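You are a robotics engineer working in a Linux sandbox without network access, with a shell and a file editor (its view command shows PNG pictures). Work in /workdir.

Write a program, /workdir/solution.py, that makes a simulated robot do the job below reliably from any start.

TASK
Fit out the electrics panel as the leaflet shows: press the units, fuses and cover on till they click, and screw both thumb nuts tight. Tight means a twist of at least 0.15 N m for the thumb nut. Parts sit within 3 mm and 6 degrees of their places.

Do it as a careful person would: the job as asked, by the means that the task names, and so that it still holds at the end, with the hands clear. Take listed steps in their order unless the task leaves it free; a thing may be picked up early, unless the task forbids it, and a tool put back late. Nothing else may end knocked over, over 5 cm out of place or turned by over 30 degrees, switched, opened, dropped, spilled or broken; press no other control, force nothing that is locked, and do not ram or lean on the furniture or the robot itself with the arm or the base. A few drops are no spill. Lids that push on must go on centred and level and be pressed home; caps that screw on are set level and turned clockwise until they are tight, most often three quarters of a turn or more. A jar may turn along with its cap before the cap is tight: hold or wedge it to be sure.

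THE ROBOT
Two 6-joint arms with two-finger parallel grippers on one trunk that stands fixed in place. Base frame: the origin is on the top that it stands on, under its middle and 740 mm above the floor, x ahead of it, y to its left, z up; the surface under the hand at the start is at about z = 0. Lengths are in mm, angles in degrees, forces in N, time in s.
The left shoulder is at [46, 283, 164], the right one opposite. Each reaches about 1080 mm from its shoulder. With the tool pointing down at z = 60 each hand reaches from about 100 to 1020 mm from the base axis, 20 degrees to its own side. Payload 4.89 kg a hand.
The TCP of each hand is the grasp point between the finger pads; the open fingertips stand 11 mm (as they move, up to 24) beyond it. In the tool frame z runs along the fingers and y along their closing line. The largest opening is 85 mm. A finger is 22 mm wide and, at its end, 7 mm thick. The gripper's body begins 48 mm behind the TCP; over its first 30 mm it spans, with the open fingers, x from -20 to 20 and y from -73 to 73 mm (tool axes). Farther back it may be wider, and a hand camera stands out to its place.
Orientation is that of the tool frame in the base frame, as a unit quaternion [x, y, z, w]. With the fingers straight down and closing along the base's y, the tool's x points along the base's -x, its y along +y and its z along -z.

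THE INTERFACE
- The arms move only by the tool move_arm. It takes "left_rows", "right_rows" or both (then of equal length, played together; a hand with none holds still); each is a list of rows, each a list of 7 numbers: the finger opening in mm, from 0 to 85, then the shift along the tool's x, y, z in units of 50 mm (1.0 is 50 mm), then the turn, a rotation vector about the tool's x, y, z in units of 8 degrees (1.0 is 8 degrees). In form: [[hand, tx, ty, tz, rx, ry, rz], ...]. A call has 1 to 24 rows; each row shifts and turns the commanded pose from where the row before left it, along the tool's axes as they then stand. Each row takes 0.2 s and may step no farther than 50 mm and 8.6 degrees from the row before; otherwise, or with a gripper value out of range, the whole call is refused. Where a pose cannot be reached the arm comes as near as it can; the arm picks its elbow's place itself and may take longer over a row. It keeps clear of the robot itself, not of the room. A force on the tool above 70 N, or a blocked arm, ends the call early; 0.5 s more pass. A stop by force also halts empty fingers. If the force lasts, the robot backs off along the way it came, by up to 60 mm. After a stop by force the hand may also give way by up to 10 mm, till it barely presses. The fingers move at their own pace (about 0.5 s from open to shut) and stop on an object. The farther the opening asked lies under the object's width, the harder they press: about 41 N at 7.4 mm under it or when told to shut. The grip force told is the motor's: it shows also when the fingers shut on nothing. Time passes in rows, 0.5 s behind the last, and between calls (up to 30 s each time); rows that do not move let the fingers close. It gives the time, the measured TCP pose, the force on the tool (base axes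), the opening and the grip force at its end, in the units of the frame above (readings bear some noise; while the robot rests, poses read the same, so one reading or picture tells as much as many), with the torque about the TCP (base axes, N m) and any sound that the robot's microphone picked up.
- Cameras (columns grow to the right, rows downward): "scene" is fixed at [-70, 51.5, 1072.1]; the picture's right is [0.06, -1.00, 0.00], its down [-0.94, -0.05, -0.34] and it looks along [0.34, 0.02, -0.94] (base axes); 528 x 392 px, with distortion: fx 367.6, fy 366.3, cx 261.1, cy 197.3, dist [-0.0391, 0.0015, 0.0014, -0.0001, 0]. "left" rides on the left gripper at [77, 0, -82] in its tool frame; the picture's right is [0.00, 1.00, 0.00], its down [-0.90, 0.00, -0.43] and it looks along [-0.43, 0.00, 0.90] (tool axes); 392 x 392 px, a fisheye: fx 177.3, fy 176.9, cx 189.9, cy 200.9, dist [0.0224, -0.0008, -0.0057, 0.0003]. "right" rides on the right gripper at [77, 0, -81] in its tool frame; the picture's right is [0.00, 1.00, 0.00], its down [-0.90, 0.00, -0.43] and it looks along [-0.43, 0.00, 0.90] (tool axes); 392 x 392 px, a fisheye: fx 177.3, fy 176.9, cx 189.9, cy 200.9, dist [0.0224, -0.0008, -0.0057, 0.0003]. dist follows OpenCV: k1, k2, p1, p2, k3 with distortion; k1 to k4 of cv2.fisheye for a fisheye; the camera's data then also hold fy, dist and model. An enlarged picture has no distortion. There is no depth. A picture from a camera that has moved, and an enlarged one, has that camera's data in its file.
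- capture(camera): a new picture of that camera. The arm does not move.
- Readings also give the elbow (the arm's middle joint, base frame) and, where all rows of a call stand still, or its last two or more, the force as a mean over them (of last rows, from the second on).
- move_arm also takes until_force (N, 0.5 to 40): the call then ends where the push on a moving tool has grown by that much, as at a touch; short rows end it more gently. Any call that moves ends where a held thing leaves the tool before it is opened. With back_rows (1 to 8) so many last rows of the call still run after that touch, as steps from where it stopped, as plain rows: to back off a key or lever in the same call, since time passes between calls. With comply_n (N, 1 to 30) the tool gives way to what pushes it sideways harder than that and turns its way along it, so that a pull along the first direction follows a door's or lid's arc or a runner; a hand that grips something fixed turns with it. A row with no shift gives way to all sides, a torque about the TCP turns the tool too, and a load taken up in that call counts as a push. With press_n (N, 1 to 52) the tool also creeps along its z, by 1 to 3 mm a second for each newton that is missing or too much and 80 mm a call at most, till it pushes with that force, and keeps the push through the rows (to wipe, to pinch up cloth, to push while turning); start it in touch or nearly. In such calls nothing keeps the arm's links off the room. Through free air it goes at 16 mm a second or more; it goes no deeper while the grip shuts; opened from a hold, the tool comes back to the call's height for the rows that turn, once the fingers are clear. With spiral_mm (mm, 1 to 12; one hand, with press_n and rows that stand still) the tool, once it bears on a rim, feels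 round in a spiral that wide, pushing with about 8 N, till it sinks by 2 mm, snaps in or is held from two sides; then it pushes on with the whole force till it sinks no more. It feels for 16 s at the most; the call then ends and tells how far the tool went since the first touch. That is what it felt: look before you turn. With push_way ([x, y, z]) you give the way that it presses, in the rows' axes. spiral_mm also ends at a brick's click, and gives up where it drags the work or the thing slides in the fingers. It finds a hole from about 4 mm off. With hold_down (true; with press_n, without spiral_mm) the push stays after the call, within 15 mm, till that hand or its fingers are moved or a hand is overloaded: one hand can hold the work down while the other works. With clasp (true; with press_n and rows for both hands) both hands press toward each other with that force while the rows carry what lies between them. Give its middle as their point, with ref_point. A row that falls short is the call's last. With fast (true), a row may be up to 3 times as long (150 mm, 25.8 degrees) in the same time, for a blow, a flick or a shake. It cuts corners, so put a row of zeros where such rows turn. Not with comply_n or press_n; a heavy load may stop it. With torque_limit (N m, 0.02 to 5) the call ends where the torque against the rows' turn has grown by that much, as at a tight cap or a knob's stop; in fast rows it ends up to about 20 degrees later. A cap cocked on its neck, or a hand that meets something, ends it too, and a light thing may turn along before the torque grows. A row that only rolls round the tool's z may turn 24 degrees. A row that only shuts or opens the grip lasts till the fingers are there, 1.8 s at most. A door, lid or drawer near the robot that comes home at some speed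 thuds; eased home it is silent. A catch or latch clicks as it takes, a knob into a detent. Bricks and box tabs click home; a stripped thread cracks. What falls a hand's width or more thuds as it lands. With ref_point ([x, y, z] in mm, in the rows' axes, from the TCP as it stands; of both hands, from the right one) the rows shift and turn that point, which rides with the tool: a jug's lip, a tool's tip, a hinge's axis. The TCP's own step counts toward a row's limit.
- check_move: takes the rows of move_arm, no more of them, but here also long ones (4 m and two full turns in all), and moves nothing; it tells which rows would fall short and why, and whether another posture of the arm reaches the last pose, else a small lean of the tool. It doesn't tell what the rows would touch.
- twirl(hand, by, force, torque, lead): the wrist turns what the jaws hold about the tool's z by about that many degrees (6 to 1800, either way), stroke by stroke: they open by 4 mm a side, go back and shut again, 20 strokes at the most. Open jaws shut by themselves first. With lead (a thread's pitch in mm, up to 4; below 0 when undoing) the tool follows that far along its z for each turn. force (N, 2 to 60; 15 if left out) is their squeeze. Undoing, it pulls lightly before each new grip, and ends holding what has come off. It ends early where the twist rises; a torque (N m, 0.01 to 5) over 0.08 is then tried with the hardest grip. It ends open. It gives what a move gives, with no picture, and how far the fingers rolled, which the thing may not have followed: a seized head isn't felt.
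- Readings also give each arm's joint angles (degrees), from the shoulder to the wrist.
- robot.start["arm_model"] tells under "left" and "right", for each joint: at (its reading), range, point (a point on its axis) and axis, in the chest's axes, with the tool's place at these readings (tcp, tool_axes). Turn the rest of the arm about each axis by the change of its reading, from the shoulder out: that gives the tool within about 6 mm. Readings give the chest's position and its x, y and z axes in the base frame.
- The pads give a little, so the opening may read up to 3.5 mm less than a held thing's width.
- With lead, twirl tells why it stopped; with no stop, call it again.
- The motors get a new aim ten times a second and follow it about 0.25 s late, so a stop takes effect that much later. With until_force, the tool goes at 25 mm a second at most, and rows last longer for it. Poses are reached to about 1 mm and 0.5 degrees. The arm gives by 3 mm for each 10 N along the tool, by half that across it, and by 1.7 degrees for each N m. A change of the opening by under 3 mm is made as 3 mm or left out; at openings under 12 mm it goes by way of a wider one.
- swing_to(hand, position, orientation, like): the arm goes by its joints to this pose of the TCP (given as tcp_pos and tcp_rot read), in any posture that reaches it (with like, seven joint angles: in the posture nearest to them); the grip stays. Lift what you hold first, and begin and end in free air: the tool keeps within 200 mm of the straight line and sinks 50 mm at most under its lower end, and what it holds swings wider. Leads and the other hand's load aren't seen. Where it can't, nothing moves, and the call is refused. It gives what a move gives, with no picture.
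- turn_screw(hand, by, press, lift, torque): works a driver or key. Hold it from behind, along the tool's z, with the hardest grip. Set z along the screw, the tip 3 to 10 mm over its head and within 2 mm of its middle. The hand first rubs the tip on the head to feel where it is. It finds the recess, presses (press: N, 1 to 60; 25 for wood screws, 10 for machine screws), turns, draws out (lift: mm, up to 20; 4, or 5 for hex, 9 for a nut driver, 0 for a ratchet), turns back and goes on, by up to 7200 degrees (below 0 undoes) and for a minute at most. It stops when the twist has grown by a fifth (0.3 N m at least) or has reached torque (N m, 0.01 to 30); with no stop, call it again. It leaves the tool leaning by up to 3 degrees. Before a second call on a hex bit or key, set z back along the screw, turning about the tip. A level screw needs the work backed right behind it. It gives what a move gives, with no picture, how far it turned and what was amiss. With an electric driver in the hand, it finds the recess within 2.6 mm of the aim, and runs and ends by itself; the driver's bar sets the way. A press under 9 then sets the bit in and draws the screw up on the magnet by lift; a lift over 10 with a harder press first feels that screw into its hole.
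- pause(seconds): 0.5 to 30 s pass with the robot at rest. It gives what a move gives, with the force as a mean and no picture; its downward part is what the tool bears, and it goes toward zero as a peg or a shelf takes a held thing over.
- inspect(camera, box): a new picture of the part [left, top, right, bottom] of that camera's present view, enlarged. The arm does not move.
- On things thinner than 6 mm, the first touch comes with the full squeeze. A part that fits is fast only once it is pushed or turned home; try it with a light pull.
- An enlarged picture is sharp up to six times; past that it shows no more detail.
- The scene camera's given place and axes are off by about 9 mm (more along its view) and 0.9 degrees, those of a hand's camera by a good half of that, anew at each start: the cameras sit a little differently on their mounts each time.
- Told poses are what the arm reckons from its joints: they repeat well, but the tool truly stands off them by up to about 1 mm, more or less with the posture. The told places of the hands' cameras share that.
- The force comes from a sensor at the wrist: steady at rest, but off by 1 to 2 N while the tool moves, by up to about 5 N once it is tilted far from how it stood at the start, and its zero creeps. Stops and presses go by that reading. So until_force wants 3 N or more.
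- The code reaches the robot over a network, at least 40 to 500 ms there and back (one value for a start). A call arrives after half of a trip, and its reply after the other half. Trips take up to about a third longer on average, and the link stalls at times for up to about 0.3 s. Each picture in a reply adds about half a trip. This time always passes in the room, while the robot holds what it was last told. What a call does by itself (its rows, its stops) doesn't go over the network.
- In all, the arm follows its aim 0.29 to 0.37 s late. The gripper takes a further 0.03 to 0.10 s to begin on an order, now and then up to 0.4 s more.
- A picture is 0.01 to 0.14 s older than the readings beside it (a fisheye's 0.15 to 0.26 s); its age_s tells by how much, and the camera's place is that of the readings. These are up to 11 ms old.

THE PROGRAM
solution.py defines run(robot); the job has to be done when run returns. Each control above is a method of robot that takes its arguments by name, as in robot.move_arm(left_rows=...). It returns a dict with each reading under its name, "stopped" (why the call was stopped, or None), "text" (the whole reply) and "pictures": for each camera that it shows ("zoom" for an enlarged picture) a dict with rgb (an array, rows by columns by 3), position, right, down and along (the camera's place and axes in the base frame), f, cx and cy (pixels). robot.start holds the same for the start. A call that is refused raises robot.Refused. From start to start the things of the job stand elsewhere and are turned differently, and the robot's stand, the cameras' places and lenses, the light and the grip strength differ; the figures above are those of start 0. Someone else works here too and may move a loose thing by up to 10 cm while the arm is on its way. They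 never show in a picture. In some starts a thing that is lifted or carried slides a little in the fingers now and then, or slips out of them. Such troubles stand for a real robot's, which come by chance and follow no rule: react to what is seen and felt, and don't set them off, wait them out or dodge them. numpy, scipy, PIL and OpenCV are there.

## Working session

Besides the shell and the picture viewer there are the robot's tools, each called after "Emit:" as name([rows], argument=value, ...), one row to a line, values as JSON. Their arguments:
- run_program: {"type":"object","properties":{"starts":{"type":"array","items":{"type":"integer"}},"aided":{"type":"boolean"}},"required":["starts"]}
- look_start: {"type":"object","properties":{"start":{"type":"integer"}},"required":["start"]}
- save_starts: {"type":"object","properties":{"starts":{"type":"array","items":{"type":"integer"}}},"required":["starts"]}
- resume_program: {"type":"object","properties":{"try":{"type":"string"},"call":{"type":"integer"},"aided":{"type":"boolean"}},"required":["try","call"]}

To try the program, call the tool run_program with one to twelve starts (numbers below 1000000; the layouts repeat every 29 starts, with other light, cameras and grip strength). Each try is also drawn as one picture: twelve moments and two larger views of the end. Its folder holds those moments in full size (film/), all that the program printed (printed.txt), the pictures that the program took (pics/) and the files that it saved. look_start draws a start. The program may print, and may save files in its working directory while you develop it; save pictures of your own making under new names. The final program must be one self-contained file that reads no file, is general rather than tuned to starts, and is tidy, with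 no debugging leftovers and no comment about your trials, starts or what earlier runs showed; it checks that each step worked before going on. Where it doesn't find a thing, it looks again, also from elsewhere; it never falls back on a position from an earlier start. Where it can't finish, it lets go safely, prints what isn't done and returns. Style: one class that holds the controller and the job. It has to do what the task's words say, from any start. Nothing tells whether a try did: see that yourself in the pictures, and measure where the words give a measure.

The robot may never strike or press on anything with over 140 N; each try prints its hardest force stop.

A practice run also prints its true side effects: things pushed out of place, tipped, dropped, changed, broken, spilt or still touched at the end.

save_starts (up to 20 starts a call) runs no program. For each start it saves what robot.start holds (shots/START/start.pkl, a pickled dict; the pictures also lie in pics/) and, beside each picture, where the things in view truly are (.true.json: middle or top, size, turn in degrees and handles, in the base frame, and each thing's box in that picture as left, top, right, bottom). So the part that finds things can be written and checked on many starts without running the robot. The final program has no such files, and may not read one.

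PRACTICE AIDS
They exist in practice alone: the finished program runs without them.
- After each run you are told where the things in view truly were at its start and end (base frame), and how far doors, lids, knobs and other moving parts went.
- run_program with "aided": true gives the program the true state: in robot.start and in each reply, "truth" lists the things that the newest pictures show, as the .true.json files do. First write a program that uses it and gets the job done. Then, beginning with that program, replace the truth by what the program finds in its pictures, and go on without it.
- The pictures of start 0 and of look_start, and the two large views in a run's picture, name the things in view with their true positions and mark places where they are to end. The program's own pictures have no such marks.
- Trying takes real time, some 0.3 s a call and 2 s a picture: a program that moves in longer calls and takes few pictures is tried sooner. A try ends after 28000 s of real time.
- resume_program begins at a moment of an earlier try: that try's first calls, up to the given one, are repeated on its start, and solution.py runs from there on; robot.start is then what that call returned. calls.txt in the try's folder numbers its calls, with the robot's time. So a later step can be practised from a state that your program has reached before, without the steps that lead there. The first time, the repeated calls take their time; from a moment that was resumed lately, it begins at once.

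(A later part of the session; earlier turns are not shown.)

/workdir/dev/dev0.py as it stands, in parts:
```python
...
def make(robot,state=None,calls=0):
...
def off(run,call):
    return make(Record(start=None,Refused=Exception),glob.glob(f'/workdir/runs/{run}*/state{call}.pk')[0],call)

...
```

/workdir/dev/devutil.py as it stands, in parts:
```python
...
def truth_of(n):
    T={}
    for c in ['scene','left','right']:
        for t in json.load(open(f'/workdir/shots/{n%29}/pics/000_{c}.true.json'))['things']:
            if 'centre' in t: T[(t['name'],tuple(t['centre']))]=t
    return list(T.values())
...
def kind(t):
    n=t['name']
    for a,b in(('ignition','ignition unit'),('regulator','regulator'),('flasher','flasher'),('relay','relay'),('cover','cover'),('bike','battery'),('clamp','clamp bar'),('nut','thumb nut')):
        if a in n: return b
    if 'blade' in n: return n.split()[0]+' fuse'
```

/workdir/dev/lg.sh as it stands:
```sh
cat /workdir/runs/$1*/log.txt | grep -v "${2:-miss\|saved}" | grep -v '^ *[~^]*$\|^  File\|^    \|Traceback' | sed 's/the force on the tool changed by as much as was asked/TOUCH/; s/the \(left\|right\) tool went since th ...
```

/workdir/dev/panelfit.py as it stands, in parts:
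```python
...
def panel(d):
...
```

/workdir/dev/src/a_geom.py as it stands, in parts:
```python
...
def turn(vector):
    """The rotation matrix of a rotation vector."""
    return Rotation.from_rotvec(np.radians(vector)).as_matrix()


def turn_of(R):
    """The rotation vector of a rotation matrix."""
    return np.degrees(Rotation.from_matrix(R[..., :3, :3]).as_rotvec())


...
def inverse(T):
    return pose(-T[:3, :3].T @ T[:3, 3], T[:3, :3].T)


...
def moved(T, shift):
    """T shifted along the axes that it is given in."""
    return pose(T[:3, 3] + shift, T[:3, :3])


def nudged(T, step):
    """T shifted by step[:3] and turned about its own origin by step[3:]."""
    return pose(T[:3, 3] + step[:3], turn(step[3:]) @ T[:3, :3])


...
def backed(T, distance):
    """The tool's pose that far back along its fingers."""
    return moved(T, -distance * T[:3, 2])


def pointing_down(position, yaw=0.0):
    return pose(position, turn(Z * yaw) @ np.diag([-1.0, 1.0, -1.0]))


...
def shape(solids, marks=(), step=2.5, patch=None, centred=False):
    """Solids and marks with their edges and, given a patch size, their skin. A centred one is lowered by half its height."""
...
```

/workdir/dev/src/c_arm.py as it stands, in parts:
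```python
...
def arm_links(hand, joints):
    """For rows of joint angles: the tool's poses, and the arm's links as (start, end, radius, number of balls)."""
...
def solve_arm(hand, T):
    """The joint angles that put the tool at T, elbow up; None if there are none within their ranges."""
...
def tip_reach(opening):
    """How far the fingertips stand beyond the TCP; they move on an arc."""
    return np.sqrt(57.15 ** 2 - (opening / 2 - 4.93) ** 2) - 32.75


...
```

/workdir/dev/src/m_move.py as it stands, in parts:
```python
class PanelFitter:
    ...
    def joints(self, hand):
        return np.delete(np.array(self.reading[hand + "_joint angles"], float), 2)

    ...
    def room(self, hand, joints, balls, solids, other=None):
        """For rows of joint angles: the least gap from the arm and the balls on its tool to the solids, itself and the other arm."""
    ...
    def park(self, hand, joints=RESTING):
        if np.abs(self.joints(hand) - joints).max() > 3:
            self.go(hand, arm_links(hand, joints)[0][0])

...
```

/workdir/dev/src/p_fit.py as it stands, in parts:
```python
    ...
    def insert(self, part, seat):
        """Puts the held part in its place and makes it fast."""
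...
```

Emit:
run_program(starts=[5,8,11,13], aided=true)

```text
start 5: the program ran to its end; ended at 2338 s after 975 calls; force stops 0; side effects: none; picture: runs/025_start5/film.png
truly, at the start (base frame, mm): bike battery middle [473.0, 344.0, 58.0], turned -164.0 degrees; battery clamp bar middle [348.0, 317.0, 26.0], turned -90.0 degrees; thumb nut middle [163.0, 68.0, 7.0], turned 171.0 degrees; thumb nut middle [260.0, 361.0, 19.0], turned -5.0 degrees; red blade fuse middle [214.0, 130.0, 15.0], turned 170.0 degrees; blue blade fuse middle [124.0, 273.0, 3.0], turned -107.0 degrees; yellow blade fuse middle [220.0, 89.0, 15.0], turned 53.0 degrees; green blade fuse middle [163.0, 0.0, 3.0], turned 115.0 degrees; fuse cover middle [142.0, -113.0, 19.0], turned 177.0 degrees; ignition unit middle [508.0, -148.0, 21.0], turned -90.0 degrees; finned regulator middle [521.0, -255.0, 18.0], turned -67.0 degrees; starter relay middle [393.0, -166.0, 26.0], turned 50.0 degrees; flasher can middle [457.0, -444.0, 15.0], turned -90.0 degrees; electrics leaflet middle [619.0, 44.0, 133.0], turned -88.0 degrees; blue work shirt middle [385.0, 565.0, 48.0], its own corners (two of the hem, then the upper outer ends) [[376.0, 659.0, 8.0], [404.0, 554.0, 6.0], [253.0, 643.0, 16.0], [444.0, 635.0, 5.0]], the middle of its top edge [353.0, 453.0, 8.0], 12% lying open; orange washing basket middle [362.0, 556.0, 43.0], turned -90.0 degrees
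truly, at the end (base frame, mm): bike battery middle [413.0, 109.0, 77.0], turned -90.0 degrees; battery clamp bar middle [413.0, 110.0, 125.0], turned -90.0 degrees; thumb nut middle [413.0, 39.0, 142.0], turned 62.0 degrees; thumb nut middle [413.0, 181.0, 131.0], turned 78.0 degrees; red blade fuse middle [315.0, 163.0, 49.0], turned -90.0 degrees; blue blade fuse middle [315.0, 139.0, 49.0], turned -90.0 degrees; yellow blade fuse middle [315.0, 115.0, 49.0], turned 90.0 degrees; green blade fuse middle [315.0, 91.0, 49.0], turned 90.0 degrees; fuse cover middle [315.0, 127.0, 51.0], turned -90.0 degrees; ignition unit middle [421.0, -30.0, 61.0], turned -90.0 degrees; finned regulator middle [367.0, -30.0, 57.0], turned -90.0 degrees; starter relay middle [311.0, 15.0, 54.0], turned 0.0 degrees; flasher can middle [311.0, -50.0, 57.0], turned 92.0 degrees; electrics panel middle [363.0, 55.0, 76.0], turned -90.0 degrees; electrics board middle [343.0, 55.0, 11.0], turned -90.0 degrees; electrics leaflet middle [619.0, 44.0, 133.0], turned -88.0 degrees
green fuse: the fingers met something on the way
green fuse: the fingers met something on the way
green fuse: the fingers did not shut on it
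green fuse: the fingers met something on the way
green fuse: the fingers met something on the way
green fuse: no way was found to grasp it
green fuse: no way was found to grasp it
thumb nut: it does not sit right
thumb nut: it does not sit right
too many troubles

start 8: the program ran to its end; ended at 598 s after 301 calls; force stops 0; side effects: none; picture: runs/025_start8/film.png
truly, at the start (base frame, mm): bike battery middle [467.0, 304.0, 58.0], turned 23.0 degrees; battery clamp bar middle [348.0, 217.0, 26.0], turned -90.0 degrees; thumb nut middle [295.0, 342.0, 7.0], turned 169.0 degrees; thumb nut middle [165.0, 250.0, 7.0], turned 95.0 degrees; red blade fuse middle [178.0, -57.0, 3.0], turned -67.0 degrees; blue blade fuse middle [138.0, 247.0, 3.0], turned -76.0 degrees; yellow blade fuse middle [255.0, 319.0, 15.0], turned 98.0 degrees; green blade fuse middle [270.0, 197.0, 15.0], turned 140.0 degrees; fuse cover middle [233.0, -310.0, 25.0], turned -90.0 degrees; ignition unit middle [465.0, -304.0, 38.0], turned -46.0 degrees; finned regulator middle [433.0, -415.0, 25.0], turned 139.0 degrees; starter relay middle [343.0, -270.0, 32.0], turned -90.0 degrees; flasher can middle [389.0, -316.0, 27.0], turned 49.0 degrees; electrics leaflet middle [620.0, -29.0, 133.0], turned -91.0 degrees; electrics panel middle [363.0, -45.0, 76.0], turned -90.0 degrees; electrics board middle [343.0, -45.0, 11.0], turned -90.0 degrees
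truly, at the end (base frame, mm): bike battery middle [467.0, 304.0, 58.0], turned 23.0 degrees; battery clamp bar middle [348.0, 217.0, 26.0], turned -90.0 degrees; thumb nut middle [295.0, 342.0, 7.0], turned 169.0 degrees; thumb nut middle [165.0, 250.0, 7.0], turned 95.0 degrees; red blade fuse middle [178.0, -57.0, 3.0], turned -67.0 degrees; blue blade fuse middle [138.0, 247.0, 3.0], turned -76.0 degrees; yellow blade fuse middle [255.0, 319.0, 15.0], turned 98.0 degrees; green blade fuse middle [270.0, 197.0, 15.0], turned 140.0 degrees; fuse cover middle [233.0, -310.0, 25.0], turned -90.0 degrees; ignition unit middle [421.0, -130.0, 61.0], turned -90.0 degrees; finned regulator middle [367.0, -130.0, 57.0], turned 90.0 degrees; starter relay middle [311.0, -85.0, 54.0], turned 90.0 degrees; flasher can middle [311.0, -150.0, 57.0], turned 90.0 degrees; electrics board middle [343.0, -45.0, 11.0], turned -90.0 degrees; electrics panel middle [363.0, -45.0, 76.0], turned -90.0 degrees; blue work shirt middle [364.0, 497.0, 48.0], its own corners (two of the hem, then the upper outer ends) [[355.0, 591.0, 8.0], [384.0, 487.0, 6.0], [233.0, 575.0, 16.0], [424.0, 567.0, 5.0]], the middle of its top edge [333.0, 385.0, 8.0], 12% lying open
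red fuse: no way was found to grasp it
red fuse: no way was found to grasp it
red fuse: no way was found to grasp it
red fuse: no way was found to grasp it
red fuse: no way was found to grasp it
red fuse: no way was found to grasp it
red fuse: no way was found to grasp it
red fuse: no way was found to grasp it
red fuse: no way was found to grasp it
too many troubles

start 11: the program ran to its end; ended at 1757 s after 968 calls; force stops 0; side effects: el nut is still touched; picture: runs/025_start11/film.png
truly, at the start (base frame, mm): bike battery middle [496.0, 267.0, 58.0], turned -125.0 degrees; battery clamp bar middle [348.0, 217.0, 26.0], turned -90.0 degrees; thumb nut middle [169.0, 287.0, 7.0], turned 127.0 degrees; thumb nut middle [208.0, 337.0, 7.0], turned -117.0 degrees; red blade fuse middle [219.0, -20.0, 15.0], turned 128.0 degrees; blue blade fuse middle [250.0, 317.0, 15.0], turned 88.0 degrees; yellow blade fuse middle [247.0, 42.0, 15.0], turned -165.0 degrees; green blade fuse middle [226.0, 97.0, 15.0], turned 157.0 degrees; fuse cover middle [233.0, -310.0, 25.0], turned -90.0 degrees; ignition unit middle [466.0, -219.0, 24.0], turned 68.0 degrees; finned regulator middle [385.0, -346.0, 25.0], turned -49.0 degrees; starter relay middle [334.0, -222.0, 26.0], turned 132.0 degrees; flasher can middle [483.0, -477.0, 15.0], turned 127.0 degrees; electrics leaflet middle [618.0, -45.0, 133.0], turned -90.0 degrees; electrics panel middle [363.0, -45.0, 76.0], turned -90.0 degrees; electrics board middle [343.0, -45.0, 11.0], turned -90.0 degrees
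truly, at the end (base frame, mm): bike battery middle [414.0, 10.0, 77.0], turned -90.0 degrees; battery clamp bar middle [414.0, 10.0, 127.0], turned 90.0 degrees; thumb nut middle [414.0, -62.0, 180.0], turned -46.0 degrees; thumb nut middle [413.0, 81.0, 131.0], turned 38.0 degrees; red blade fuse middle [315.0, 63.0, 49.0], turned -90.0 degrees; blue blade fuse middle [315.0, 39.0, 49.0], turned 90.0 degrees; yellow blade fuse middle [315.0, 15.0, 49.0], turned -90.0 degrees; green blade fuse middle [315.0, -9.0, 49.0], turned 90.0 degrees; fuse cover middle [315.0, 27.0, 51.0], turned -90.0 degrees; ignition unit middle [421.0, -130.0, 61.0], turned -90.0 degrees; finned regulator middle [367.0, -130.0, 57.0], turned 90.0 degrees; starter relay middle [311.0, -85.0, 54.0], turned 90.0 degrees; flasher can middle [311.0, -150.0, 57.0], turned 90.0 degrees; electrics panel middle [363.0, -45.0, 76.0], turned -90.0 degrees; electrics board middle [343.0, -45.0, 11.0], turned -90.0 degrees; electrics leaflet middle [618.0, -45.0, 133.0], turned -90.0 degrees
yellow fuse: it is no longer where it was
yellow fuse: it was not made out from close by
thumb nut: it did not go in
thumb nut: it did not go in
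thumb nut: it did not go in
thumb nut: it did not go in
thumb nut: it did not go in
thumb nut: it did not go in
thumb nut: it did not go in
too many troubles

start 13: the program ran to its end; ended at 1820 s after 903 calls; force stops 0; side effects: none; picture: runs/025_start13/film.png
truly, at the start (base frame, mm): bike battery middle [463.0, 365.0, 58.0], turned 120.0 degrees; battery clamp bar middle [348.0, 317.0, 26.0], turned -90.0 degrees; thumb nut middle [283.0, 242.0, 19.0], turned 167.0 degrees; thumb nut middle [192.0, 254.0, 19.0], turned -145.0 degrees; red blade fuse middle [161.0, 42.0, 3.0], turned -16.0 degrees; blue blade fuse middle [212.0, 436.0, 3.0], turned -139.0 degrees; yellow blade fuse middle [214.0, 200.0, 15.0], turned 175.0 degrees; green blade fuse middle [239.0, 411.0, 15.0], turned -20.0 degrees; fuse cover middle [233.0, -210.0, 25.0], turned -90.0 degrees; ignition unit middle [482.0, -148.0, 24.0], turned -91.0 degrees; finned regulator middle [366.0, -304.0, 25.0], turned -145.0 degrees; starter relay middle [299.0, -126.0, 26.0], turned 74.0 degrees; flasher can middle [379.0, -230.0, 27.0], turned 134.0 degrees; electrics leaflet middle [629.0, 66.0, 133.0], turned -89.0 degrees; electrics panel middle [363.0, 55.0, 76.0], turned -90.0 degrees; electrics board middle [343.0, 55.0, 11.0], turned -90.0 degrees
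truly, at the end (base frame, mm): bike battery middle [299.0, -196.0, 58.0], turned 136.0 degrees; battery clamp bar middle [384.0, -132.0, 21.0], turned -169.0 degrees; thumb nut middle [283.0, 242.0, 19.0], turned 167.0 degrees; thumb nut middle [192.0, 254.0, 19.0], turned -145.0 degrees; red blade fuse middle [315.0, 163.0, 49.0], turned -90.0 degrees; blue blade fuse middle [378.0, 440.0, 3.0], turned 177.0 degrees; yellow blade fuse middle [214.0, 201.0, 15.0], turned 175.0 degrees; green blade fuse middle [431.0, 259.0, 15.0], turned -144.0 degrees; fuse cover middle [222.0, -207.0, 25.0], turned -89.0 degrees; ignition unit middle [421.0, -30.0, 61.0], turned 90.0 degrees; finned regulator middle [367.0, -30.0, 57.0], turned -90.0 degrees; starter relay middle [311.0, 15.0, 54.0], turned 90.0 degrees; flasher can middle [311.0, -50.0, 57.0], turned 90.0 degrees; blue work shirt middle [351.0, 593.0, 48.0], its own corners (two of the hem, then the upper outer ends) [[342.0, 687.0, 8.0], [370.0, 582.0, 6.0], [220.0, 672.0, 16.0], [411.0, 663.0, 5.0]], the middle of its top edge [318.0, 482.0, 8.0], 12% lying open; orange washing basket middle [328.0, 585.0, 43.0], turned -90.0 degrees
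blue fuse: no way was found to grasp it
blue fuse: no way was found to grasp it
blue fuse: no way was found to grasp it
blue fuse: no way was found to grasp it
Not fitted: blue fuse, yellow fuse, green fuse, cover, battery, clamp bar, thumb nut, thumb nut
```

```bash
cd /workdir/dev; sh lg.sh 025_start5 'miss\|saved\|panel b' 165 | awk '/----- green/,/----- cover/' | head -48; sh lg.sh 025_start5 'miss\|saved' 215 | awk '/----- clamp/,0' | grep -v 'exam\|pre \|close_on' | tail -40
```

```text
[458 768s] ----- green fuse
[468 790s] exam green fuse left q1.06 [163. 0. 3.] err [-0.5 0.1 0.2] tilt 87.4/87 v61
[471 795s] plan left False -5.41 19 [0. 21.6 7.4] [-0. 0. -1.]
[473 796s] pre green fuse left b0.81 [-0. 0.7 -0. ] [0. -0. -0.1] err [0.1 0.4 0.2] tilt 87.5/87 v62
[475 799s] close_on off [0.7 -0.6 4. 0.2 -0.1 -0. ] F [-0.1 0.4 0.2] M [-0.06, -0.01, 0.02] op 33.1 ['TOUCH']
[477 801s] TROUBLE RuntimeError('the fingers met something on the way') | advance pick close_on 
[484 813s] exam green fuse left q1.02 [163. 0. 3.] err [0.1 0. 0.5] tilt 86.8/87 v63
[487 820s] plan left False -5.53 19 [0. -21.6 7.4] [-0. 0. -1.]
[489 821s] pre green fuse left b0.81 [0.6 0.3 -0. ] [-0. -0. -0.] err [0.2 0.7 0.5] tilt 86.8/87 v64
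[491 824s] close_on off [-0.2 0.5 4. 0.2 0. 0.2] F [0.2 -0.2 -0.6] M [0.02, 0.06, -0.01] op 32.8 ['TOUCH']
[493 826s] TROUBLE RuntimeError('the fingers met something on the way') | advance pick close_on 
[500 834s] exam green fuse left q1.00 [163. 0. 3.] err [0.4 0.4 0.3] tilt 87.0/87 v65
[503 838s] plan left False -5.64 19 [0. 21.6 9.4] [-0. 0. -1.]
[505 839s] pre green fuse left b0.82 [0.2 -0. 0. ] [-0. -0. -0.2] err [0.3 0.5 0.3] tilt 87.0/87 v66
[508 843s] close_on off [-1. 0.1 1.5 -0.3 -0. -0. ] F [-0.1 -0.4 -0.1] M [0.02, 0.1, 0.01] op 32.8 ['TOUCH']
[512 849s] TROUBLE RuntimeError('the fingers did not shut on it') | advance pick close_on 
[519 860s] exam green fuse left q1.02 [174. 4. 3.] err [0.1 -0.4 0.1] tilt 86.9/87 v67
[525 868s] exam thumb nut left q0.98 [163. 68. 8.] err [0.2 0.4 1. ] tilt 0.1/0 v68
[528 874s] plan left True -1.14 23 [0. 0. 20.] [0. -0. -1.]
[530 875s] pre thumb nut left b0.70 [0.3 1.3 -0. ] [0. -0. -0.] err [1.2 -0.4 1. ] tilt 0.1/0 v69
[532 878s] close_on off [1.5 0.1 6.6 0.3 -0.1 -0. ] F [-0.1 -0.3 1. ] M [0.07, 0.03, -0.02] op 36.8 ['TOUCH']
[534 880s] TROUBLE RuntimeError('the fingers met something on the way') | advance pick pick close_on 
[542 897s] exam green fuse left q1.03 [174. 4. 3.] err [0.2 -0.4 -0.2] tilt 87.5/87 v70
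[548 905s] exam thumb nut left q0.97 [163. 68. 8.] err [0.1 0.4 0.8] tilt 0.1/0 v71
[551 912s] plan left True -1.14 23 [0. 0. 20.] [-0. -0. -1.]
[553 914s] pre thumb nut left b0.69 [0.1 1.1 -0. ] [0. -0. -0.] err [1. -0.4 0.8] tilt 0.1/0 v72
[555 916s] close_on off [-0.5 0.9 6.5 0.1 -0.2 0.2] F [0.1 0.1 0.7] M [0.06, 0.13, 0.03] op 37.2 ['TOUCH']
[557 918s] TROUBLE RuntimeError('the fingers met something on the way') | advance pick pick close_on 
[565 935s] exam green fuse left q1.04 [174. 3. 3.] err [-0.1 -0.7 -0.1] tilt 87.5/87 v73
[571 943s] exam thumb nut left q0.98 [163. 68. 8.] err [0.1 0.3 0.7] tilt 0.2/0 v74
[575 954s] plan left True -1.14 23 [0. 0. 20.] [-0. 0. -1.]
[577 955s] pre thumb nut left b0.66 [0.8 1.2 -0. ] [-0. -0. 0.] err [0.6 -1.1 0.7] tilt 0.2/0 v75
[580 959s] close_on off [0. -0.6 0.5 0.1 -0.1 -0.1] F [0.3 -0.5 -1.1] M [0.04, 0.05, 0.02] op 37.2 []
[585 964s] held thumb nut left b0.69 [-0.5 -0. -0.6] [0. -0.2 -0. ] err [1.6 -0.7 1.1] tilt 0.5/0 v76
[600 991s] exam green fuse left q1.01 [174. 4. 3.] err [-0.1 -0.2 -0.1] tilt 87.7/87 v77
[600 991s] TROUBLE RuntimeError('no way was found to grasp it') | advance pick plan_push 
[606 1000s] exam green fuse left q1.02 [173. 4. 3.] err [-0.7 -0.1 0.2] tilt 87.3/87 v78
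[606 1000s] TROUBLE RuntimeError('no way was found to grasp it') | advance pick plan_push 
[612 1012s] exam green fuse left q1.07 [174. 4. 3.] err [-0.4 -0.3 -0.5] tilt 87.4/87 v79
[612 1012s] push left [171.5 -17.8 27.3] [0.1 -0.1 -1. ] [-1.9 51. 0. ]
[619 1032s] pushed off [1.4 -1. -1.2 -0. 0.1 0.1] F [-0.2 -0.7 -0.3] M [0.09, -0.03, 0.03] op 0.0 []
[635 1064s] exam green fuse left q0.99 [154. 37. 2.] err [0.3 -0.3 -0.5] tilt 87.5/87 v80
[639 1076s] plan left False -8.27 19 [0. 24.5 -2.7] [0.2 0.1 -1. ]
[641 1078s] pre green fuse left b0.80 [0.3 0.3 -0. ] [0. -0. -0.3] err [0.6 -0.4 -0.5] tilt 87.5/87 v81
[644 1083s] close_on off [0.5 -0.3 -2. -0. -0.3 0.2] F [-1. -0.2 -0.3] M [0.01, -0.17, 0.02] op 33.1 ['TOUCH']
[650 1089s] held green fuse left b0.65 [-0.8 -0. -1.5] [0.2 -0.8 -0.4] err [0.1 -1. 0.2] tilt 86.3/86 v82
[666 1128s] exam green fuse right q1.06 [135. -9. 4.] err [-0.5 -1.5 0.7] tilt 87.8/87 v83
[670 1136s] plan right False -6.08 19 [0. -21.6 9.4] [0. 0. -1.]
[869 1481s] plan right True -1.04 23 [0. 0. 20.] [-0. -0. -1.]
[879 1491s] held thumb nut right b0.62 [-0.5 -0.1 -0.2] [-0. 0.1 0. ] err [0.6 -1.8 1.8] tilt 0.6/1 v113
[883 1497s] held thumb nut right b0.67 [-0.2 0.1 0.1] [-0. 0.1 -0. ] err [-0.1 -1.8 1.3] tilt 0.1/1 v114
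[884 1497s] panel b0.35 [-0.2 -0.8 0.2] [0.1 0. 0.1] v115
[889 1503s] felt off [0. 0.8 14.1 0. -0.2 0.3] F [0.4 0.7 0. ] M [0.01, -0.03, -0.05] op 22.8 ['TOUCH']
[890 1509s] STOP stopped in row 2 (right hand): SANK; the commanded pose is now the measured one None ['fit', 'advance', 'insert', 'press']
[890 1509s] pressed off [0.2 1.5 6.9 -0.5 -0.1 0.3] F [-0.2 2.6 7.1] M [-0.09, -0.11, -0.02] op 22.8 ['went: [0.1, 0.3, -0.1]', 'SANK']
[891 1571s] twirl off [0.5 1.8 4.3 0.7 0. 130. ] F [-0.9 0.2 0.4] M [-0.03, -0.16, -0.02] op 34.5 ['fingers rolled: 1130.0', 'strokes: 7']
[892 1631s] twirl off [0.2 1.7 2.8 -0.2 -0.8 130. ] F [-0.6 0.1 0.7] M [0.01, -0.09, -0.03] op 34.5 ['fingers rolled: 900.0', 'strokes: 6']
[893 1666s] twirl off [0.1 1.2 1.8 0.2 1. -155.6] F [-0.8 -0.1 0.4] M [0.0, -0.06, -0.03] op 34.5 ['fingers rolled: 308.0', 'strokes: 4', 'stopped: the twist at the wrist rose to the torque asked for']
[897 1670s] sits thumb nut right b0.54 [0.4 1.3 -0.1] [0. 0. -0.] err [0.1 -0.3 1.3] tilt 0.1/0 v116
[897 1670s] ----- thumb nut
[909 1696s] plan left True -1.31 23 [0. 0. 20.] [0. 0. -1.]
[920 1707s] held thumb nut left b0.64 [-0.6 0. -0.8] [-0.1 -0.5 0. ] err [0.6 -1.7 1.4] tilt 0.5/1 v119
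[926 1726s] held thumb nut left b0.67 [-0. -0. 0.1] [-0.1 -0. 0. ] err [-0.2 -1.6 1.4] tilt 0.7/1 v120
[927 1726s] panel b0.59 [0.6 -1.1 0.4] [0.1 0.2 -0. ] v121
[930 1730s] felt off [-0.3 -0.3 14.1 0.5 -0.4 -0.4] F [0.4 -0.1 1.1] M [0.04, 0.06, 0.0] op 22.8 ['TOUCH']
[931 1735s] STOP stopped in row 2 (left hand): SANK; the commanded pose is now the measured one None ['fit', 'advance', 'insert', 'press']
[931 1735s] pressed off [-0.4 -0.3 9.9 0.9 -0.3 -0.4] F [-0.4 1.7 7.7] M [0.09, 0.0, 0.0] op 22.8 ['went: [0.0, -0.2, -3.8]', 'SANK']
[932 1799s] twirl off [-1.3 2. 7.3 -0.3 -0.1 79.1] F [0.2 -0.4 -0.1] M [0.08, 0.05, 0.01] op 34.5 ['fingers rolled: 1180.0', 'strokes: 7']
[933 1859s] twirl off [-0.7 1. 7.8 -0.2 0.9 89.3] F [0.3 -0.1 -0.2] M [0.0, 0.09, -0.01] op 34.5 ['fingers rolled: 890.0', 'strokes: 6']
[934 1920s] twirl off [-0.2 1.4 10. -0. 0.7 89.3] F [0.3 0. 0.2] M [0.03, 0.07, -0.01] op 33.5 ['fingers rolled: 900.0', 'strokes: 6']
[935 1979s] twirl off [-0.4 1. 10.3 0.5 0.6 89.7] F [0.3 0.4 0.3] M [-0.03, 0.07, -0.02] op 34.8 ['fingers rolled: 900.0', 'strokes: 6']
[936 2040s] twirl off [0.5 1.1 12.5 0.2 0.6 89.8] F [0.3 -0.2 0.3] M [0.06, 0.0, -0.02] op 34.8 ['fingers rolled: 900.0', 'strokes: 6']
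[937 2100s] twirl off [0.5 0.9 15.5 0.9 0.6 89.6] F [0.1 -0.1 0. ] M [0.03, 0.1, -0.01] op 34.8 ['fingers rolled: 900.0', 'strokes: 6']
[939 2102s] TROUBLE RuntimeError('it does not sit right') | advance insert 
[949 2118s] plan left True -1.21 23 [0. 0. 20.] [-0. -0.1 -1. ]
[959 2128s] held thumb nut left b0.69 [0.2 -0. 0. ] [0. -0.2 0. ] err [-1.1 -0.9 0.8] tilt 4.5/5 v125
[963 2133s] held thumb nut left b0.71 [0. 0. -0.1] [0. -0.3 0. ] err [-0.6 -0. 1. ] tilt 0.4/1 v126
[964 2133s] panel b0.51 [0.1 0.2 0.3] [-0. -0. 0.1] v127
[966 2137s] felt off [0.2 0.1 10.7 -0.4 -0. 0.1] F [-0.7 0.3 1.9] M [-0.03, -0.07, -0.03] op 22.8 ['TOUCH']
[967 2145s] STOP stopped in row 2 (left hand): SANK; the commanded pose is now the measured one None ['fit', 'advance', 'insert', 'press']
[967 2145s] pressed off [-0.6 1. 10. -1. -0.7 -0.3] F [0.1 -0.4 7.5] M [-0.02, -0.03, -0.02] op 22.8 ['went: [-0.8, 1.2, 0.2]', 'SANK']
[968 2208s] twirl off [0.6 -0. 13.4 0.7 2.7 179.7] F [-0.1 -0.4 0.6] M [0.0, -0.04, 0.01] op 33.5 ['fingers rolled: 1080.0', 'strokes: 7']
[969 2268s] twirl off [1.1 0.9 16.3 0.4 3.1 179.8] F [-0.4 -0.5 0.5] M [-0.01, -0.08, 0.01] op 34.8 ['fingers rolled: 900.0', 'strokes: 6']
[970 2328s] twirl off [-0.6 -3.4 22.4 -2.8 -0.5 -0.4] F [0.1 -0.3 0.3] M [0.03, 0.08, 0.0] op 0.0 ['fingers rolled: 720.0', 'strokes: 5', 'stopped: the grip shut on nothing']
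[971 2331s] twirl off [-0.6 -3.4 22.4 -2.8 -0.5 -0.4] F [0.1 -0.3 0.4] M [0.04, 0.03, 0.0] op 0.0 ['fingers rolled: 0.0', 'strokes: 0', 'stopped: the jaws are shut, and hold nothing']
[972 2333s] twirl off [-0.6 -3.4 22.4 -2.8 -0.5 -0.4] F [0.1 -0.3 0.4] M [0.01, 0.11, -0.01] op 0.0 ['fingers rolled: 0.0', 'strokes: 0', 'stopped: the jaws are shut, and hold nothing']
[973 2335s] twirl off [-0.6 -3.4 22.4 -2.8 -0.5 -0.4] F [0.1 -0.3 0.3] M [0.07, 0.05, -0.01] op 0.0 ['fingers rolled: 0.0', 'strokes: 0', 'stopped: the jaws are shut, and hold nothing']
[975 2338s] TROUBLE RuntimeError('it does not sit right') | advance insert 
```

```bash
cd /workdir/dev; for r in 5 11; do sh lg.sh 025_start$r 'miss\|saved' 200 | awk '/----- battery/,/----- thumb/' | grep 'felt\|pressed\|sits\|-----'; done; sh lg.sh 025_start11 'miss\|saved' 200 | awk '/----- thumb/,0' | grep 'felt\|pressed\|sits\|twirl' | head -9; python - <<'EOF'
import cv2,numpy as np,glob
fs=sorted(glob.glob('/workdir/runs/025_start11/film/*')); b=cv2.imread(fs[-1]); print(b.shape)
a=cv2.imread(sorted(glob.glob('/workdir/runs/025_start5/v*_exam.jpg'))[-1])
h=430; r=lambda i:cv2.resize(i,(i.shape[1]*h//i.shape[0],h),interpolation=cv2.INTER_AREA)
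c=cv2.imread(sorted(glob.glob('/workdir/runs/025_start11/v*_panel.jpg'))[-1])
cv2.imwrite('/workdir/dev/a.png',np.hstack([r(a)[:,:860],r(c)]))
EOF
```

```text
[778 1320s] ----- battery
[812 1376s] felt off [0.7 0. 0.4 -0.3 -0. -0.2] F [-0.2 -1.1 -5.6] M [0.04, -0.06, 0.01] op 46.0 ['TOUCH']
[816 1380s] sits battery left b0.71 [1.1 -0.6 -0.5] [-0. 0.3 0.2] err [-0.8 -1.5 -0. ] tilt 0.3/0 v104
[816 1380s] ----- clamp bar
[851 1434s] felt off [0.5 -0.3 24.4 0.2 -0. 0.1] F [-0.2 0. 0.7] M [-0.11, -0.05, 0.0] op 17.9 ['TOUCH']
[852 1439s] pressed off [1.4 -1. 1.4 0.4 0.1 -0.7] F [-0.7 -1.5 4.9] M [0.01, -0.13, -0.01] op 17.9 ['went: [0.9, -0.8, -23.2]', 'SANK']
[856 1443s] sits clamp bar right b0.64 [0.8 -1. -1.9] [-0. 0.4 0.5] err [-0.2 -1.3 2.1] tilt 0.4/0 v110
[856 1443s] ----- thumb nut
[564 926s] ----- battery
[604 994s] felt off [0.2 0.6 0.5 -0. 0.1 0. ] F [0.4 -0.9 -4.9] M [0.04, 0.04, 0.02] op 45.9 ['TOUCH']
[608 998s] sits battery left b0.71 [-0.3 -0.6 0. ] [0. 0.6 -0.2] err [0.4 0.1 -0.5] tilt 0.4/0 v79
[608 998s] ----- clamp bar
[637 1041s] felt off [0.3 -0.3 8.6 0. 0.2 -0. ] F [0.3 -0.4 0.5] M [0.02, 0.09, 0.01] op 18.1 ['TOUCH']
[638 1044s] pressed off [0.1 -0.5 0.4 0. 0.1 0.1] F [-1.7 0. 5.5] M [0.05, 0.1, 0.02] op 18.1 ['went: [-0.2, -0.1, -7.0]', 'SANK']
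[642 1047s] sits clamp bar left b0.75 [0.6 -1. -0.9] [-0. 0.2 0.1] err [0.4 -0.6 0.7] tilt 0.2/0 v85
[642 1047s] ----- thumb nut
[758 1247s] felt off [0.1 0.6 14.2 -0.3 -0.2 0.3] F [0.8 -0.3 0.6] M [-0.03, 0.15, 0.02] op 22.7 ['TOUCH']
[759 1253s] pressed off [-0.8 0.2 6.6 -0.1 -0.6 0.4] F [-1. -1. 6.7] M [0.0, 0.05, 0.04] op 22.7 ['went: [-0.1, -0.1, -0.1]', 'SANK']
[760 1314s] twirl off [-0.6 -0.1 2.8 2. -0. 160.3] F [0.3 -0.4 0. ] M [0.07, 0.03, 0.01] op 34.8 ['fingers rolled: 1100.0', 'strokes: 7']
[761 1373s] twirl off [-0.3 -0.1 -0.5 1.8 0.1 160.6] F [0.9 -0.1 -0.2] M [0.01, 0.09, 0.02] op 34.3 ['fingers rolled: 900.0', 'strokes: 6']
[762 1426s] twirl off [-0.3 -0. -2.2 -0.1 -0.7 -60.5] F [1.2 0.7 -0.6] M [-0.01, 0.07, 0.01] op 34.3 ['fingers rolled: 383.0', 'strokes: 6', 'stopped: the twist at the wrist rose to the torque asked f
[766 1430s] sits thumb nut left b0.69 [1.2 0.5 -0. ] [0. -0.1 0.1] err [-0.6 1. 1. ] tilt 0.1/0 v95
[799 1477s] felt off [0.7 0.2 14.6 -0.3 0.3 -0.2] F [-0.8 1.6 0.6] M [-0.18, -0.11, 0.01] op 22.7 ['TOUCH']
[800 1483s] pressed off [-0.3 -1.3 14.2 1.2 -0.3 -0.2] F [-1.4 0.7 7.4] M [-0.09, 0.1, -0.02] op 22.7 ['went: [-1.2, -1.3, -0.2]', 'SANK']
[815 1499s] felt off [0.4 -0.2 14.5 0.1 0.1 -0.2] F [-0.6 1.4 -0.2] M [-0.19, -0.07, 0.0] op 22.7 ['TOUCH']
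(400, 640, 3)
```

View /workdir/dev/a.png

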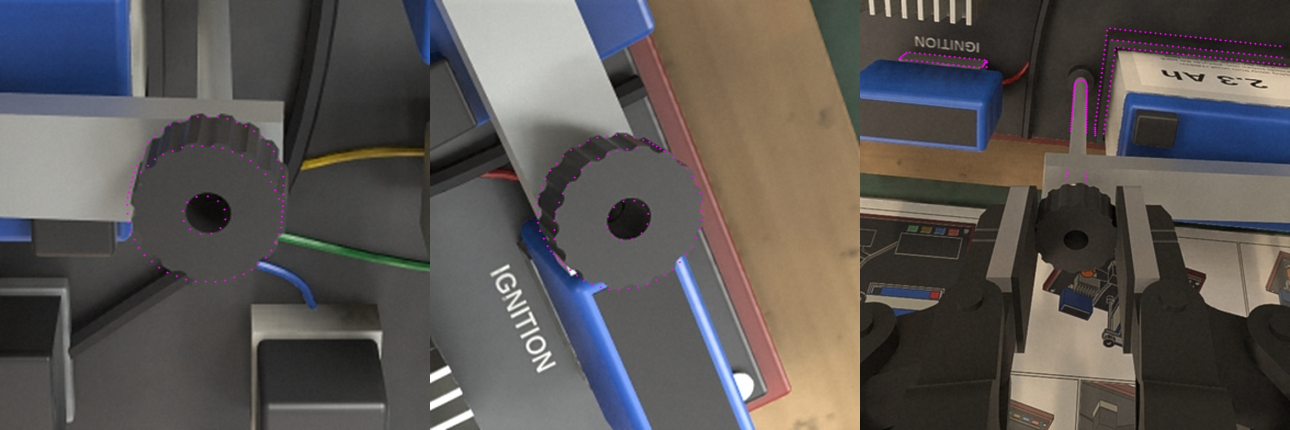

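```bash
cd /workdir/dev; sh lg.sh 025_start13 'miss\|saved\|panel b\|pre \|close_on\|held ' 140 | awk '/----- blue/,0' | head -40; sh lg.sh 025_start11 'miss\|saved\|panel b' 150 | grep -B3 -A4 'not made out'
```

```text
[339 623s] ----- blue fuse
[350 638s] exam green fuse right q0.99 [240. 411. 15.] err [1. 0.2 -0.1] tilt 87.1/87 v42
[350 638s] exam blue fuse right q0.92 [213. 437. 3.] err [1.3 0.8 0.4] tilt 86.9/87 v43
[350 638s] push right [192.2 436.6 28.5] [-0.4 0.2 -0.9] [36. 0.1 0. ]
[357 662s] pushed off [-0.7 0.2 -0.1 0.1 0.2 -0. ] F [-1.2 -1. 2.4] M [0.06, 0.05, -0.02] op 0.0 []
[367 681s] exam blue fuse right q0.96 [228. 439. 3.] err [0.8 0.9 0.3] tilt 86.8/87 v44
[373 691s] exam green fuse right q1.02 [240. 412. 15.] err [0.7 0.5 0.3] tilt 86.6/87 v45
[373 691s] push right [219.3 431.6 39.2] [-0.1 0.1 -1. ] [43.4 -37. 0. ]
[380 713s] pushed off [-1.1 0.4 -0.9 0.4 0. 0.1] F [-0.1 -0.8 -0.5] M [0.12, 0.01, 0.0] op 0.0 []
[388 726s] exam blue fuse right q0.98 [228. 439. 3.] err [0.8 0.5 0.5] tilt 87.1/87 v46
[388 726s] push right [260.1 443.8 27. ] [0.1 0.1 -1. ] [-32.8 -3.8 0. ]
[396 754s] pushed off [-0.1 0.8 -0.3 0. 0. -0.1] F [-0.3 -0.8 -0.8] M [0.13, -0.04, 0.0] op 0.0 []
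[397 756s] spot blue fuse NONE
[397 756s] spot green fuse NONE
[431 807s] spot battery 0.99 [461. 374.6 52.6] err 11
[437 827s] exam blue fuse right q1.00 [212. 439. 4.] err [0.6 0.8 0.5] tilt 87.2/87 v47
[437 827s] TROUBLE RuntimeError('no way was found to grasp it') | advance pick plan_push 
[444 842s] exam blue fuse right q1.00 [212. 439. 3.] err [0.6 0.9 0.3] tilt 87.2/87 v48
[444 842s] TROUBLE RuntimeError('no way was found to grasp it') | advance pick plan_push 
[450 855s] exam blue fuse right q0.99 [212. 439. 3.] err [0.7 0.8 0.1] tilt 87.2/87 v49
[450 855s] TROUBLE RuntimeError('no way was found to grasp it') | advance pick plan_push 
[456 869s] exam blue fuse right q1.00 [211. 439. 3.] err [0.4 0.7 0.4] tilt 87.2/87 v50
[456 869s] push right [192.9 435. 28.4] [-0.4 0.4 -0.8] [29.9 2.3 0. ]
[464 894s] pushed off [0.7 0.3 -0.2 -0. -0.1 -0.3] F [1.2 -1.4 0. ] M [0.2, 0.14, 0.02] op 0.0 []
[477 921s] exam blue fuse right q0.93 [231. 437. 3.] err [1. 0.4 0.1] tilt 87.6/87 v51
[477 921s] TROUBLE RuntimeError('no way was found to grasp it') | advance pick plan_push 
[483 932s] exam blue fuse right q0.93 [231. 437. 3.] err [0.9 0.5 -0.1] tilt 87.5/87 v52
[483 932s] push right [210.6 432.1 29.1] [-0.4 0.4 -0.9] [56.9 2.5 0. ]
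[490 954s] pushed off [-0.2 0.7 -0.3 -0.2 0.1 -0.2] F [0.2 -1.6 1.3] M [0.24, 0.13, -0.01] op 0.0 []
[491 956s] spot blue fuse NONE
[529 1021s] exam blue fuse right q1.06 [270. 439. 3.] err [1.2 0.4 0.3] tilt 87.1/87 v53
[535 1031s] exam green fuse right q0.92 [272. 388. 15.] err [1.6 0.5 -0.2] tilt 87.4/87 v54
[539 1041s] plan right False -4.71 19 [0. -23. -8.3] [-0. 0. -1.]
[563 1081s] exam blue fuse right q1.06 [270. 439. 4.] err [1.4 0.2 0.8] tilt 87.3/87 v57
[563 1081s] push right [244.5 442.2 26.7] [0.1 0. -1. ] [39. -1.6 0. ]
[572 1104s] pushed off [-0.6 0.5 0.6 0.1 0. -0.4] F [-2.6 -2. 3.9] M [0.22, 0.07, 0.03] op 0.0 []
[573 1106s] spot blue fuse NONE
[605 1154s] spot green fuse 0.92 [431.7 257.9 15.1] err 1
[611 1176s] exam blue fuse right q1.07 [295. 440. 4.] err [0.7 0.6 0.7] tilt 87.2/87 v58
[620 1201s] exam clamp bar left q1.00 [349. 317. 27.] err [0.7 -0.1 1.2] tilt 0.2/0 v59
[408 680s] TROUBLE RuntimeError('it is no longer where it was') | advance pick 
[415 689s] exam yellow fuse left q-0.70 [264. 40. 23.] err [51.8 50.3 7.9] tilt 87.5/87 v51
[415 689s] exam yellow fuse left q0.23 [274. 36. 26.] err [61.7 46.4 11.1] tilt 96.9/87 v52
[415 689s] TROUBLE RuntimeError('it was not made out from close by') | advance pick examine 
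[422 708s] spot yellow fuse 1.05 [212.3 -10. 14. ] err 1
[430 723s] exam yellow fuse right q1.11 [212. -9. 15.] err [-0.4 0.7 0.2] tilt 87.3/87 v53
[433 728s] plan right False -4.37 19 [0. -22.3 -8.3] [0. 0. -1.]
[435 729s] pre yellow fuse right b0.78 [-0.1 -0.3 -0. ] [0. -0. -0.] err [-0.2 0.5 0.2] tilt 87.2/87 v54
```

```bash
cd /workdir/dev; python - <<'EOF'
import cv2,numpy as np,glob
a=cv2.imread('/workdir/runs/025_start13/v043_exam.jpg'); b=cv2.imread('/workdir/runs/025_start13/film.png'); print(b.shape)
b=cv2.imread('/workdir/shots/13/pics/000_scene.png')[60:330,0:330]
h=430; r=lambda i:cv2.resize(i,(i.shape[1]*h//i.shape[0],h),interpolation=cv2.INTER_CUBIC)
cv2.imwrite('/workdir/dev/a.png',np.hstack([r(a)[:,:860],r(b)]))
EOF
cat > t1.py <<'EOF'
from dev0 import *
j=off('025_start13',339); P=j.panel['right']; print(P[:3,3]); s=j.fixtures['basket'][0]; print(s.corners[:,:,:2].round().tolist())
import json
for n in range(29):
    T=truth_of(n); pan=[t for t in T if 'panel' in t['name']]; 
    out=[]
    for t in T:
        k=kind(t)
        if k and ('fuse' in k and k!='cover' or 'nut' in k):
            c=np.array(t['centre']); d=np.hypot(c[0]-60,c[1]-420); py=55 if not pan else pan[0]['centre'][1]
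            rel=c[:2]-[363,py]; e=max(-175-rel[0],rel[1]-370)
            if d<175 or 0<e<24: out.append(f"{k[:3]} d{d:.0f} e{e:.0f} {rel[0]:.0f},{rel[1]:.0f}")
    print(n,len(pan),'; '.join(out))
EOF
python t1.py
```

```text
(1000, 1280, 3)
[364.2  55.6   0. ]
[[[471.0, 687.0], [191.0, 689.0], [189.0, 479.0], [469.0, 477.0]], [[481.0, 697.0], [181.0, 699.0], [179.0, 469.0], [479.0, 467.0]]]
0 1 thu d196 e17 -192,204; red d147 e43 -218,245; blu d175 e-6 -169,253; gre d182 e15 -122,385
1 1 thu d380 e14 -189,2; blu d222 e14 -189,174; gre d128 e52 -227,262
2 1 thu d129 e41 -216,370; yel d169 e9 -184,345
3 1 thu d262 e12 -115,382; gre d346 e22 -197,236
4 1 
5 0 blu d160 e64 -239,218
6 1 thu d233 e21 -196,258; gre d117 e47 -222,380
7 1 thu d130 e9 -184,362; gre d440 e13 -188,-10
8 1 thu d248 e17 -68,387; thu d200 e23 -198,295; red d491 e10 -185,-12
9 1 thu d409 e3 -178,76; thu d156 e8 -183,365
10 1 blu d123 e30 -199,400
11 1 thu d172 e19 -194,332; thu d170 e12 -155,382
12 1 thu d174 e50 -225,259; blu d124 e10 -185,376; yel d114 e44 -189,414
13 1 blu d153 e11 -151,381
14 1 thu d167 e10 -159,380; red d151 e46 -221,338; blu d111 e43 -205,413
15 1 yel d304 e5 -180,187
16 0 blu d170 e-34 -141,314
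17 1 blu d208 e21 -196,287
18 1 thu d199 e13 -122,383; blu d431 e15 -190,49; yel d112 e42 -204,412
19 1 thu d173 e31 -134,401; yel d170 e65 -240,207
20 1 red d171 e60 -235,308; blu d480 e10 -185,0; yel d156 e31 -206,343
21 0 thu d127 e12 -177,382
22 1 
23 1 blu d291 e18 -193,296
24 1 thu d150 e16 -191,365; blu d221 e15 -190,275; yel d525 e12 -187,-47
25 1 thu d148 e16 -191,269; red d112 e23 -198,326
26 1 thu d337 e20 -195,96; thu d156 e45 -220,283; blu d242 e19 -194,199; gre d449 e13 -188,-19
27 1 thu d169 e51 -226,314; red d437 e10 -185,44; yel d324 e12 -187,163
28 0 thu d197 e16 -191,203
```

View /workdir/dev/a.png

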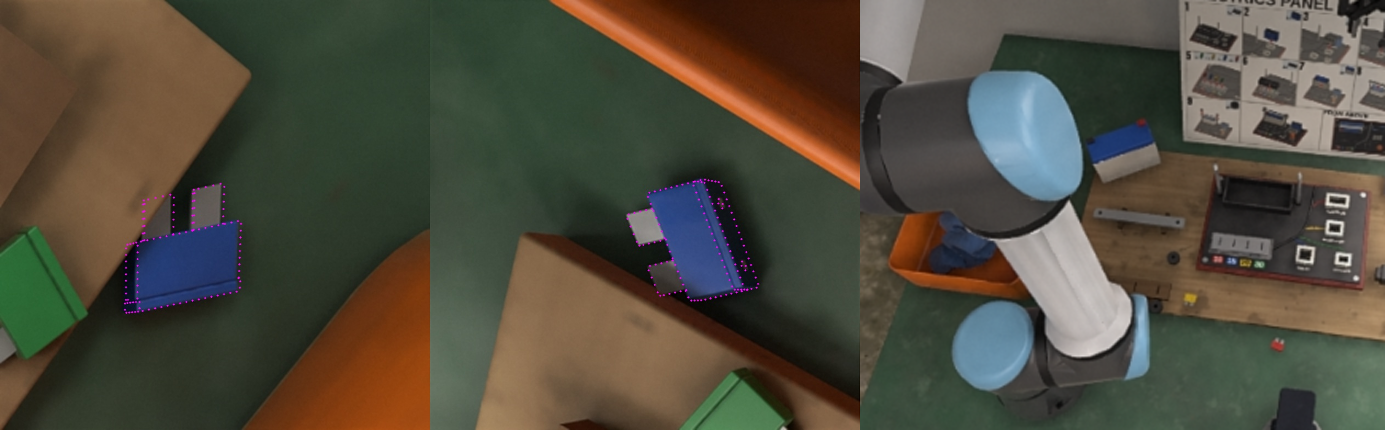

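```bash
cd /workdir/dev; cat > ../solution.py <<'EOF'
import sys; sys.path.insert(0,'/workdir/dev')
from dev0 import *
def run(robot):
    j=make(robot); j.park('left',STOWED); j.go('right',pointing_down((300,280,300),0),30); rng=np.random.default_rng(1); out=[]
    def rows(poses):
        steps=[inverse(A)@B for A,B in zip([j.aim['right']]+poses,poses)]
        return [np.r_[30,s[:3,3]/50,turn_of(s)/8].tolist() for s in steps]
    while len(out)<260:
        b=rng.uniform(-70,30); rad=turn(Z*b)@X; T=pointing_down((0,0,0),rng.uniform(0,360))
        lean=rng.uniform(0,60); T=nudged(T,np.r_[0,0,0,np.cross(Z,turn(Z*rng.normal(0,30))@rad)*lean])
        tipz=rng.choice([3,3,3,40,100]); 
        at=lambda r: backed(moved(T,np.r_[ARM_BASE[:2],0]+rad*r+Z*(tipz+8)),tip_reach(30))
        A,B=at(230),at(30); qa=solve_arm('right',A)
        if qa is None or solve_arm('right',at(90)) is None or j.room('right',[qa],NO_BALLS,ROOM+STAND,STOWED)[0]<15: continue
        way=list(arm_links('right',np.linspace(j.joints('right'),qa,7)[1:-1])[0])+[A,B]
        try: t=robot.check_move(right_rows=rows(way))['text']
        except robot.Refused as e: continue
        out.append((A,B,t))
    pickle.dump(out,open('guard.pkl','wb'))
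EOF
```

```text
(no output)
```

Emit:
run_program(starts=[14], aided=true)

```text
start 14: the program ran to its end; ended at 85 s after 264 calls; force stops 0; side effects: none; picture: runs/026_start14/film.png
truly, at the start (base frame, mm): bike battery middle [441.0, 276.0, 58.0], turned 84.0 degrees; battery clamp bar middle [348.0, 217.0, 26.0], turned -90.0 degrees; thumb nut middle [217.0, 69.0, 19.0], turned 28.0 degrees; thumb nut middle [204.0, 335.0, 10.0], turned 19.0 degrees; red blade fuse middle [142.0, 293.0, 3.0], turned -151.0 degrees; blue blade fuse middle [158.0, 368.0, 3.0], turned 75.0 degrees; yellow blade fuse middle [221.0, -131.0, 15.0], turned 39.0 degrees; green blade fuse middle [131.0, 49.0, 3.0], turned 118.0 degrees; fuse cover middle [128.0, -201.0, 13.0], turned -54.0 degrees; ignition unit middle [481.0, -312.0, 24.0], turned 166.0 degrees; finned regulator middle [357.0, -435.0, 18.0], turned 170.0 degrees; starter relay middle [368.0, -302.0, 26.0], turned 7.0 degrees; flasher can middle [374.0, -368.0, 27.0], turned -103.0 degrees; electrics leaflet middle [633.0, 13.0, 133.0], turned -90.0 degrees; electrics panel middle [363.0, -45.0, 76.0], turned -90.0 degrees; electrics board middle [343.0, -45.0, 11.0], turned -90.0 degrees
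truly, at the end (base frame, mm): bike battery middle [441.0, 276.0, 58.0], turned 84.0 degrees; battery clamp bar middle [348.0, 217.0, 26.0], turned -90.0 degrees; thumb nut middle [217.0, 69.0, 19.0], turned 28.0 degrees; thumb nut middle [204.0, 335.0, 10.0], turned 19.0 degrees; red blade fuse middle [142.0, 293.0, 3.0], turned -151.0 degrees; blue blade fuse middle [158.0, 368.0, 3.0], turned 75.0 degrees; yellow blade fuse middle [221.0, -131.0, 15.0], turned 39.0 degrees; green blade fuse middle [131.0, 49.0, 3.0], turned 118.0 degrees; fuse cover middle [128.0, -201.0, 13.0], turned -54.0 degrees; ignition unit middle [481.0, -312.0, 24.0], turned 166.0 degrees; finned regulator middle [357.0, -435.0, 18.0], turned 170.0 degrees; starter relay middle [368.0, -302.0, 26.0], turned 7.0 degrees; flasher can middle [374.0, -368.0, 27.0], turned -103.0 degrees; blue work shirt middle [351.0, 493.0, 48.0], its own corners (two of the hem, then the upper outer ends) [[342.0, 587.0, 8.0], [370.0, 482.0, 6.0], [220.0, 572.0, 16.0], [411.0, 563.0, 5.0]], the middle of its top edge [318.0, 382.0, 8.0], 12% lying open; orange washing basket middle [328.0, 485.0, 43.0], turned -90.0 degrees; electrics panel middle [363.0, -45.0, 76.0], turned -90.0 degrees
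```

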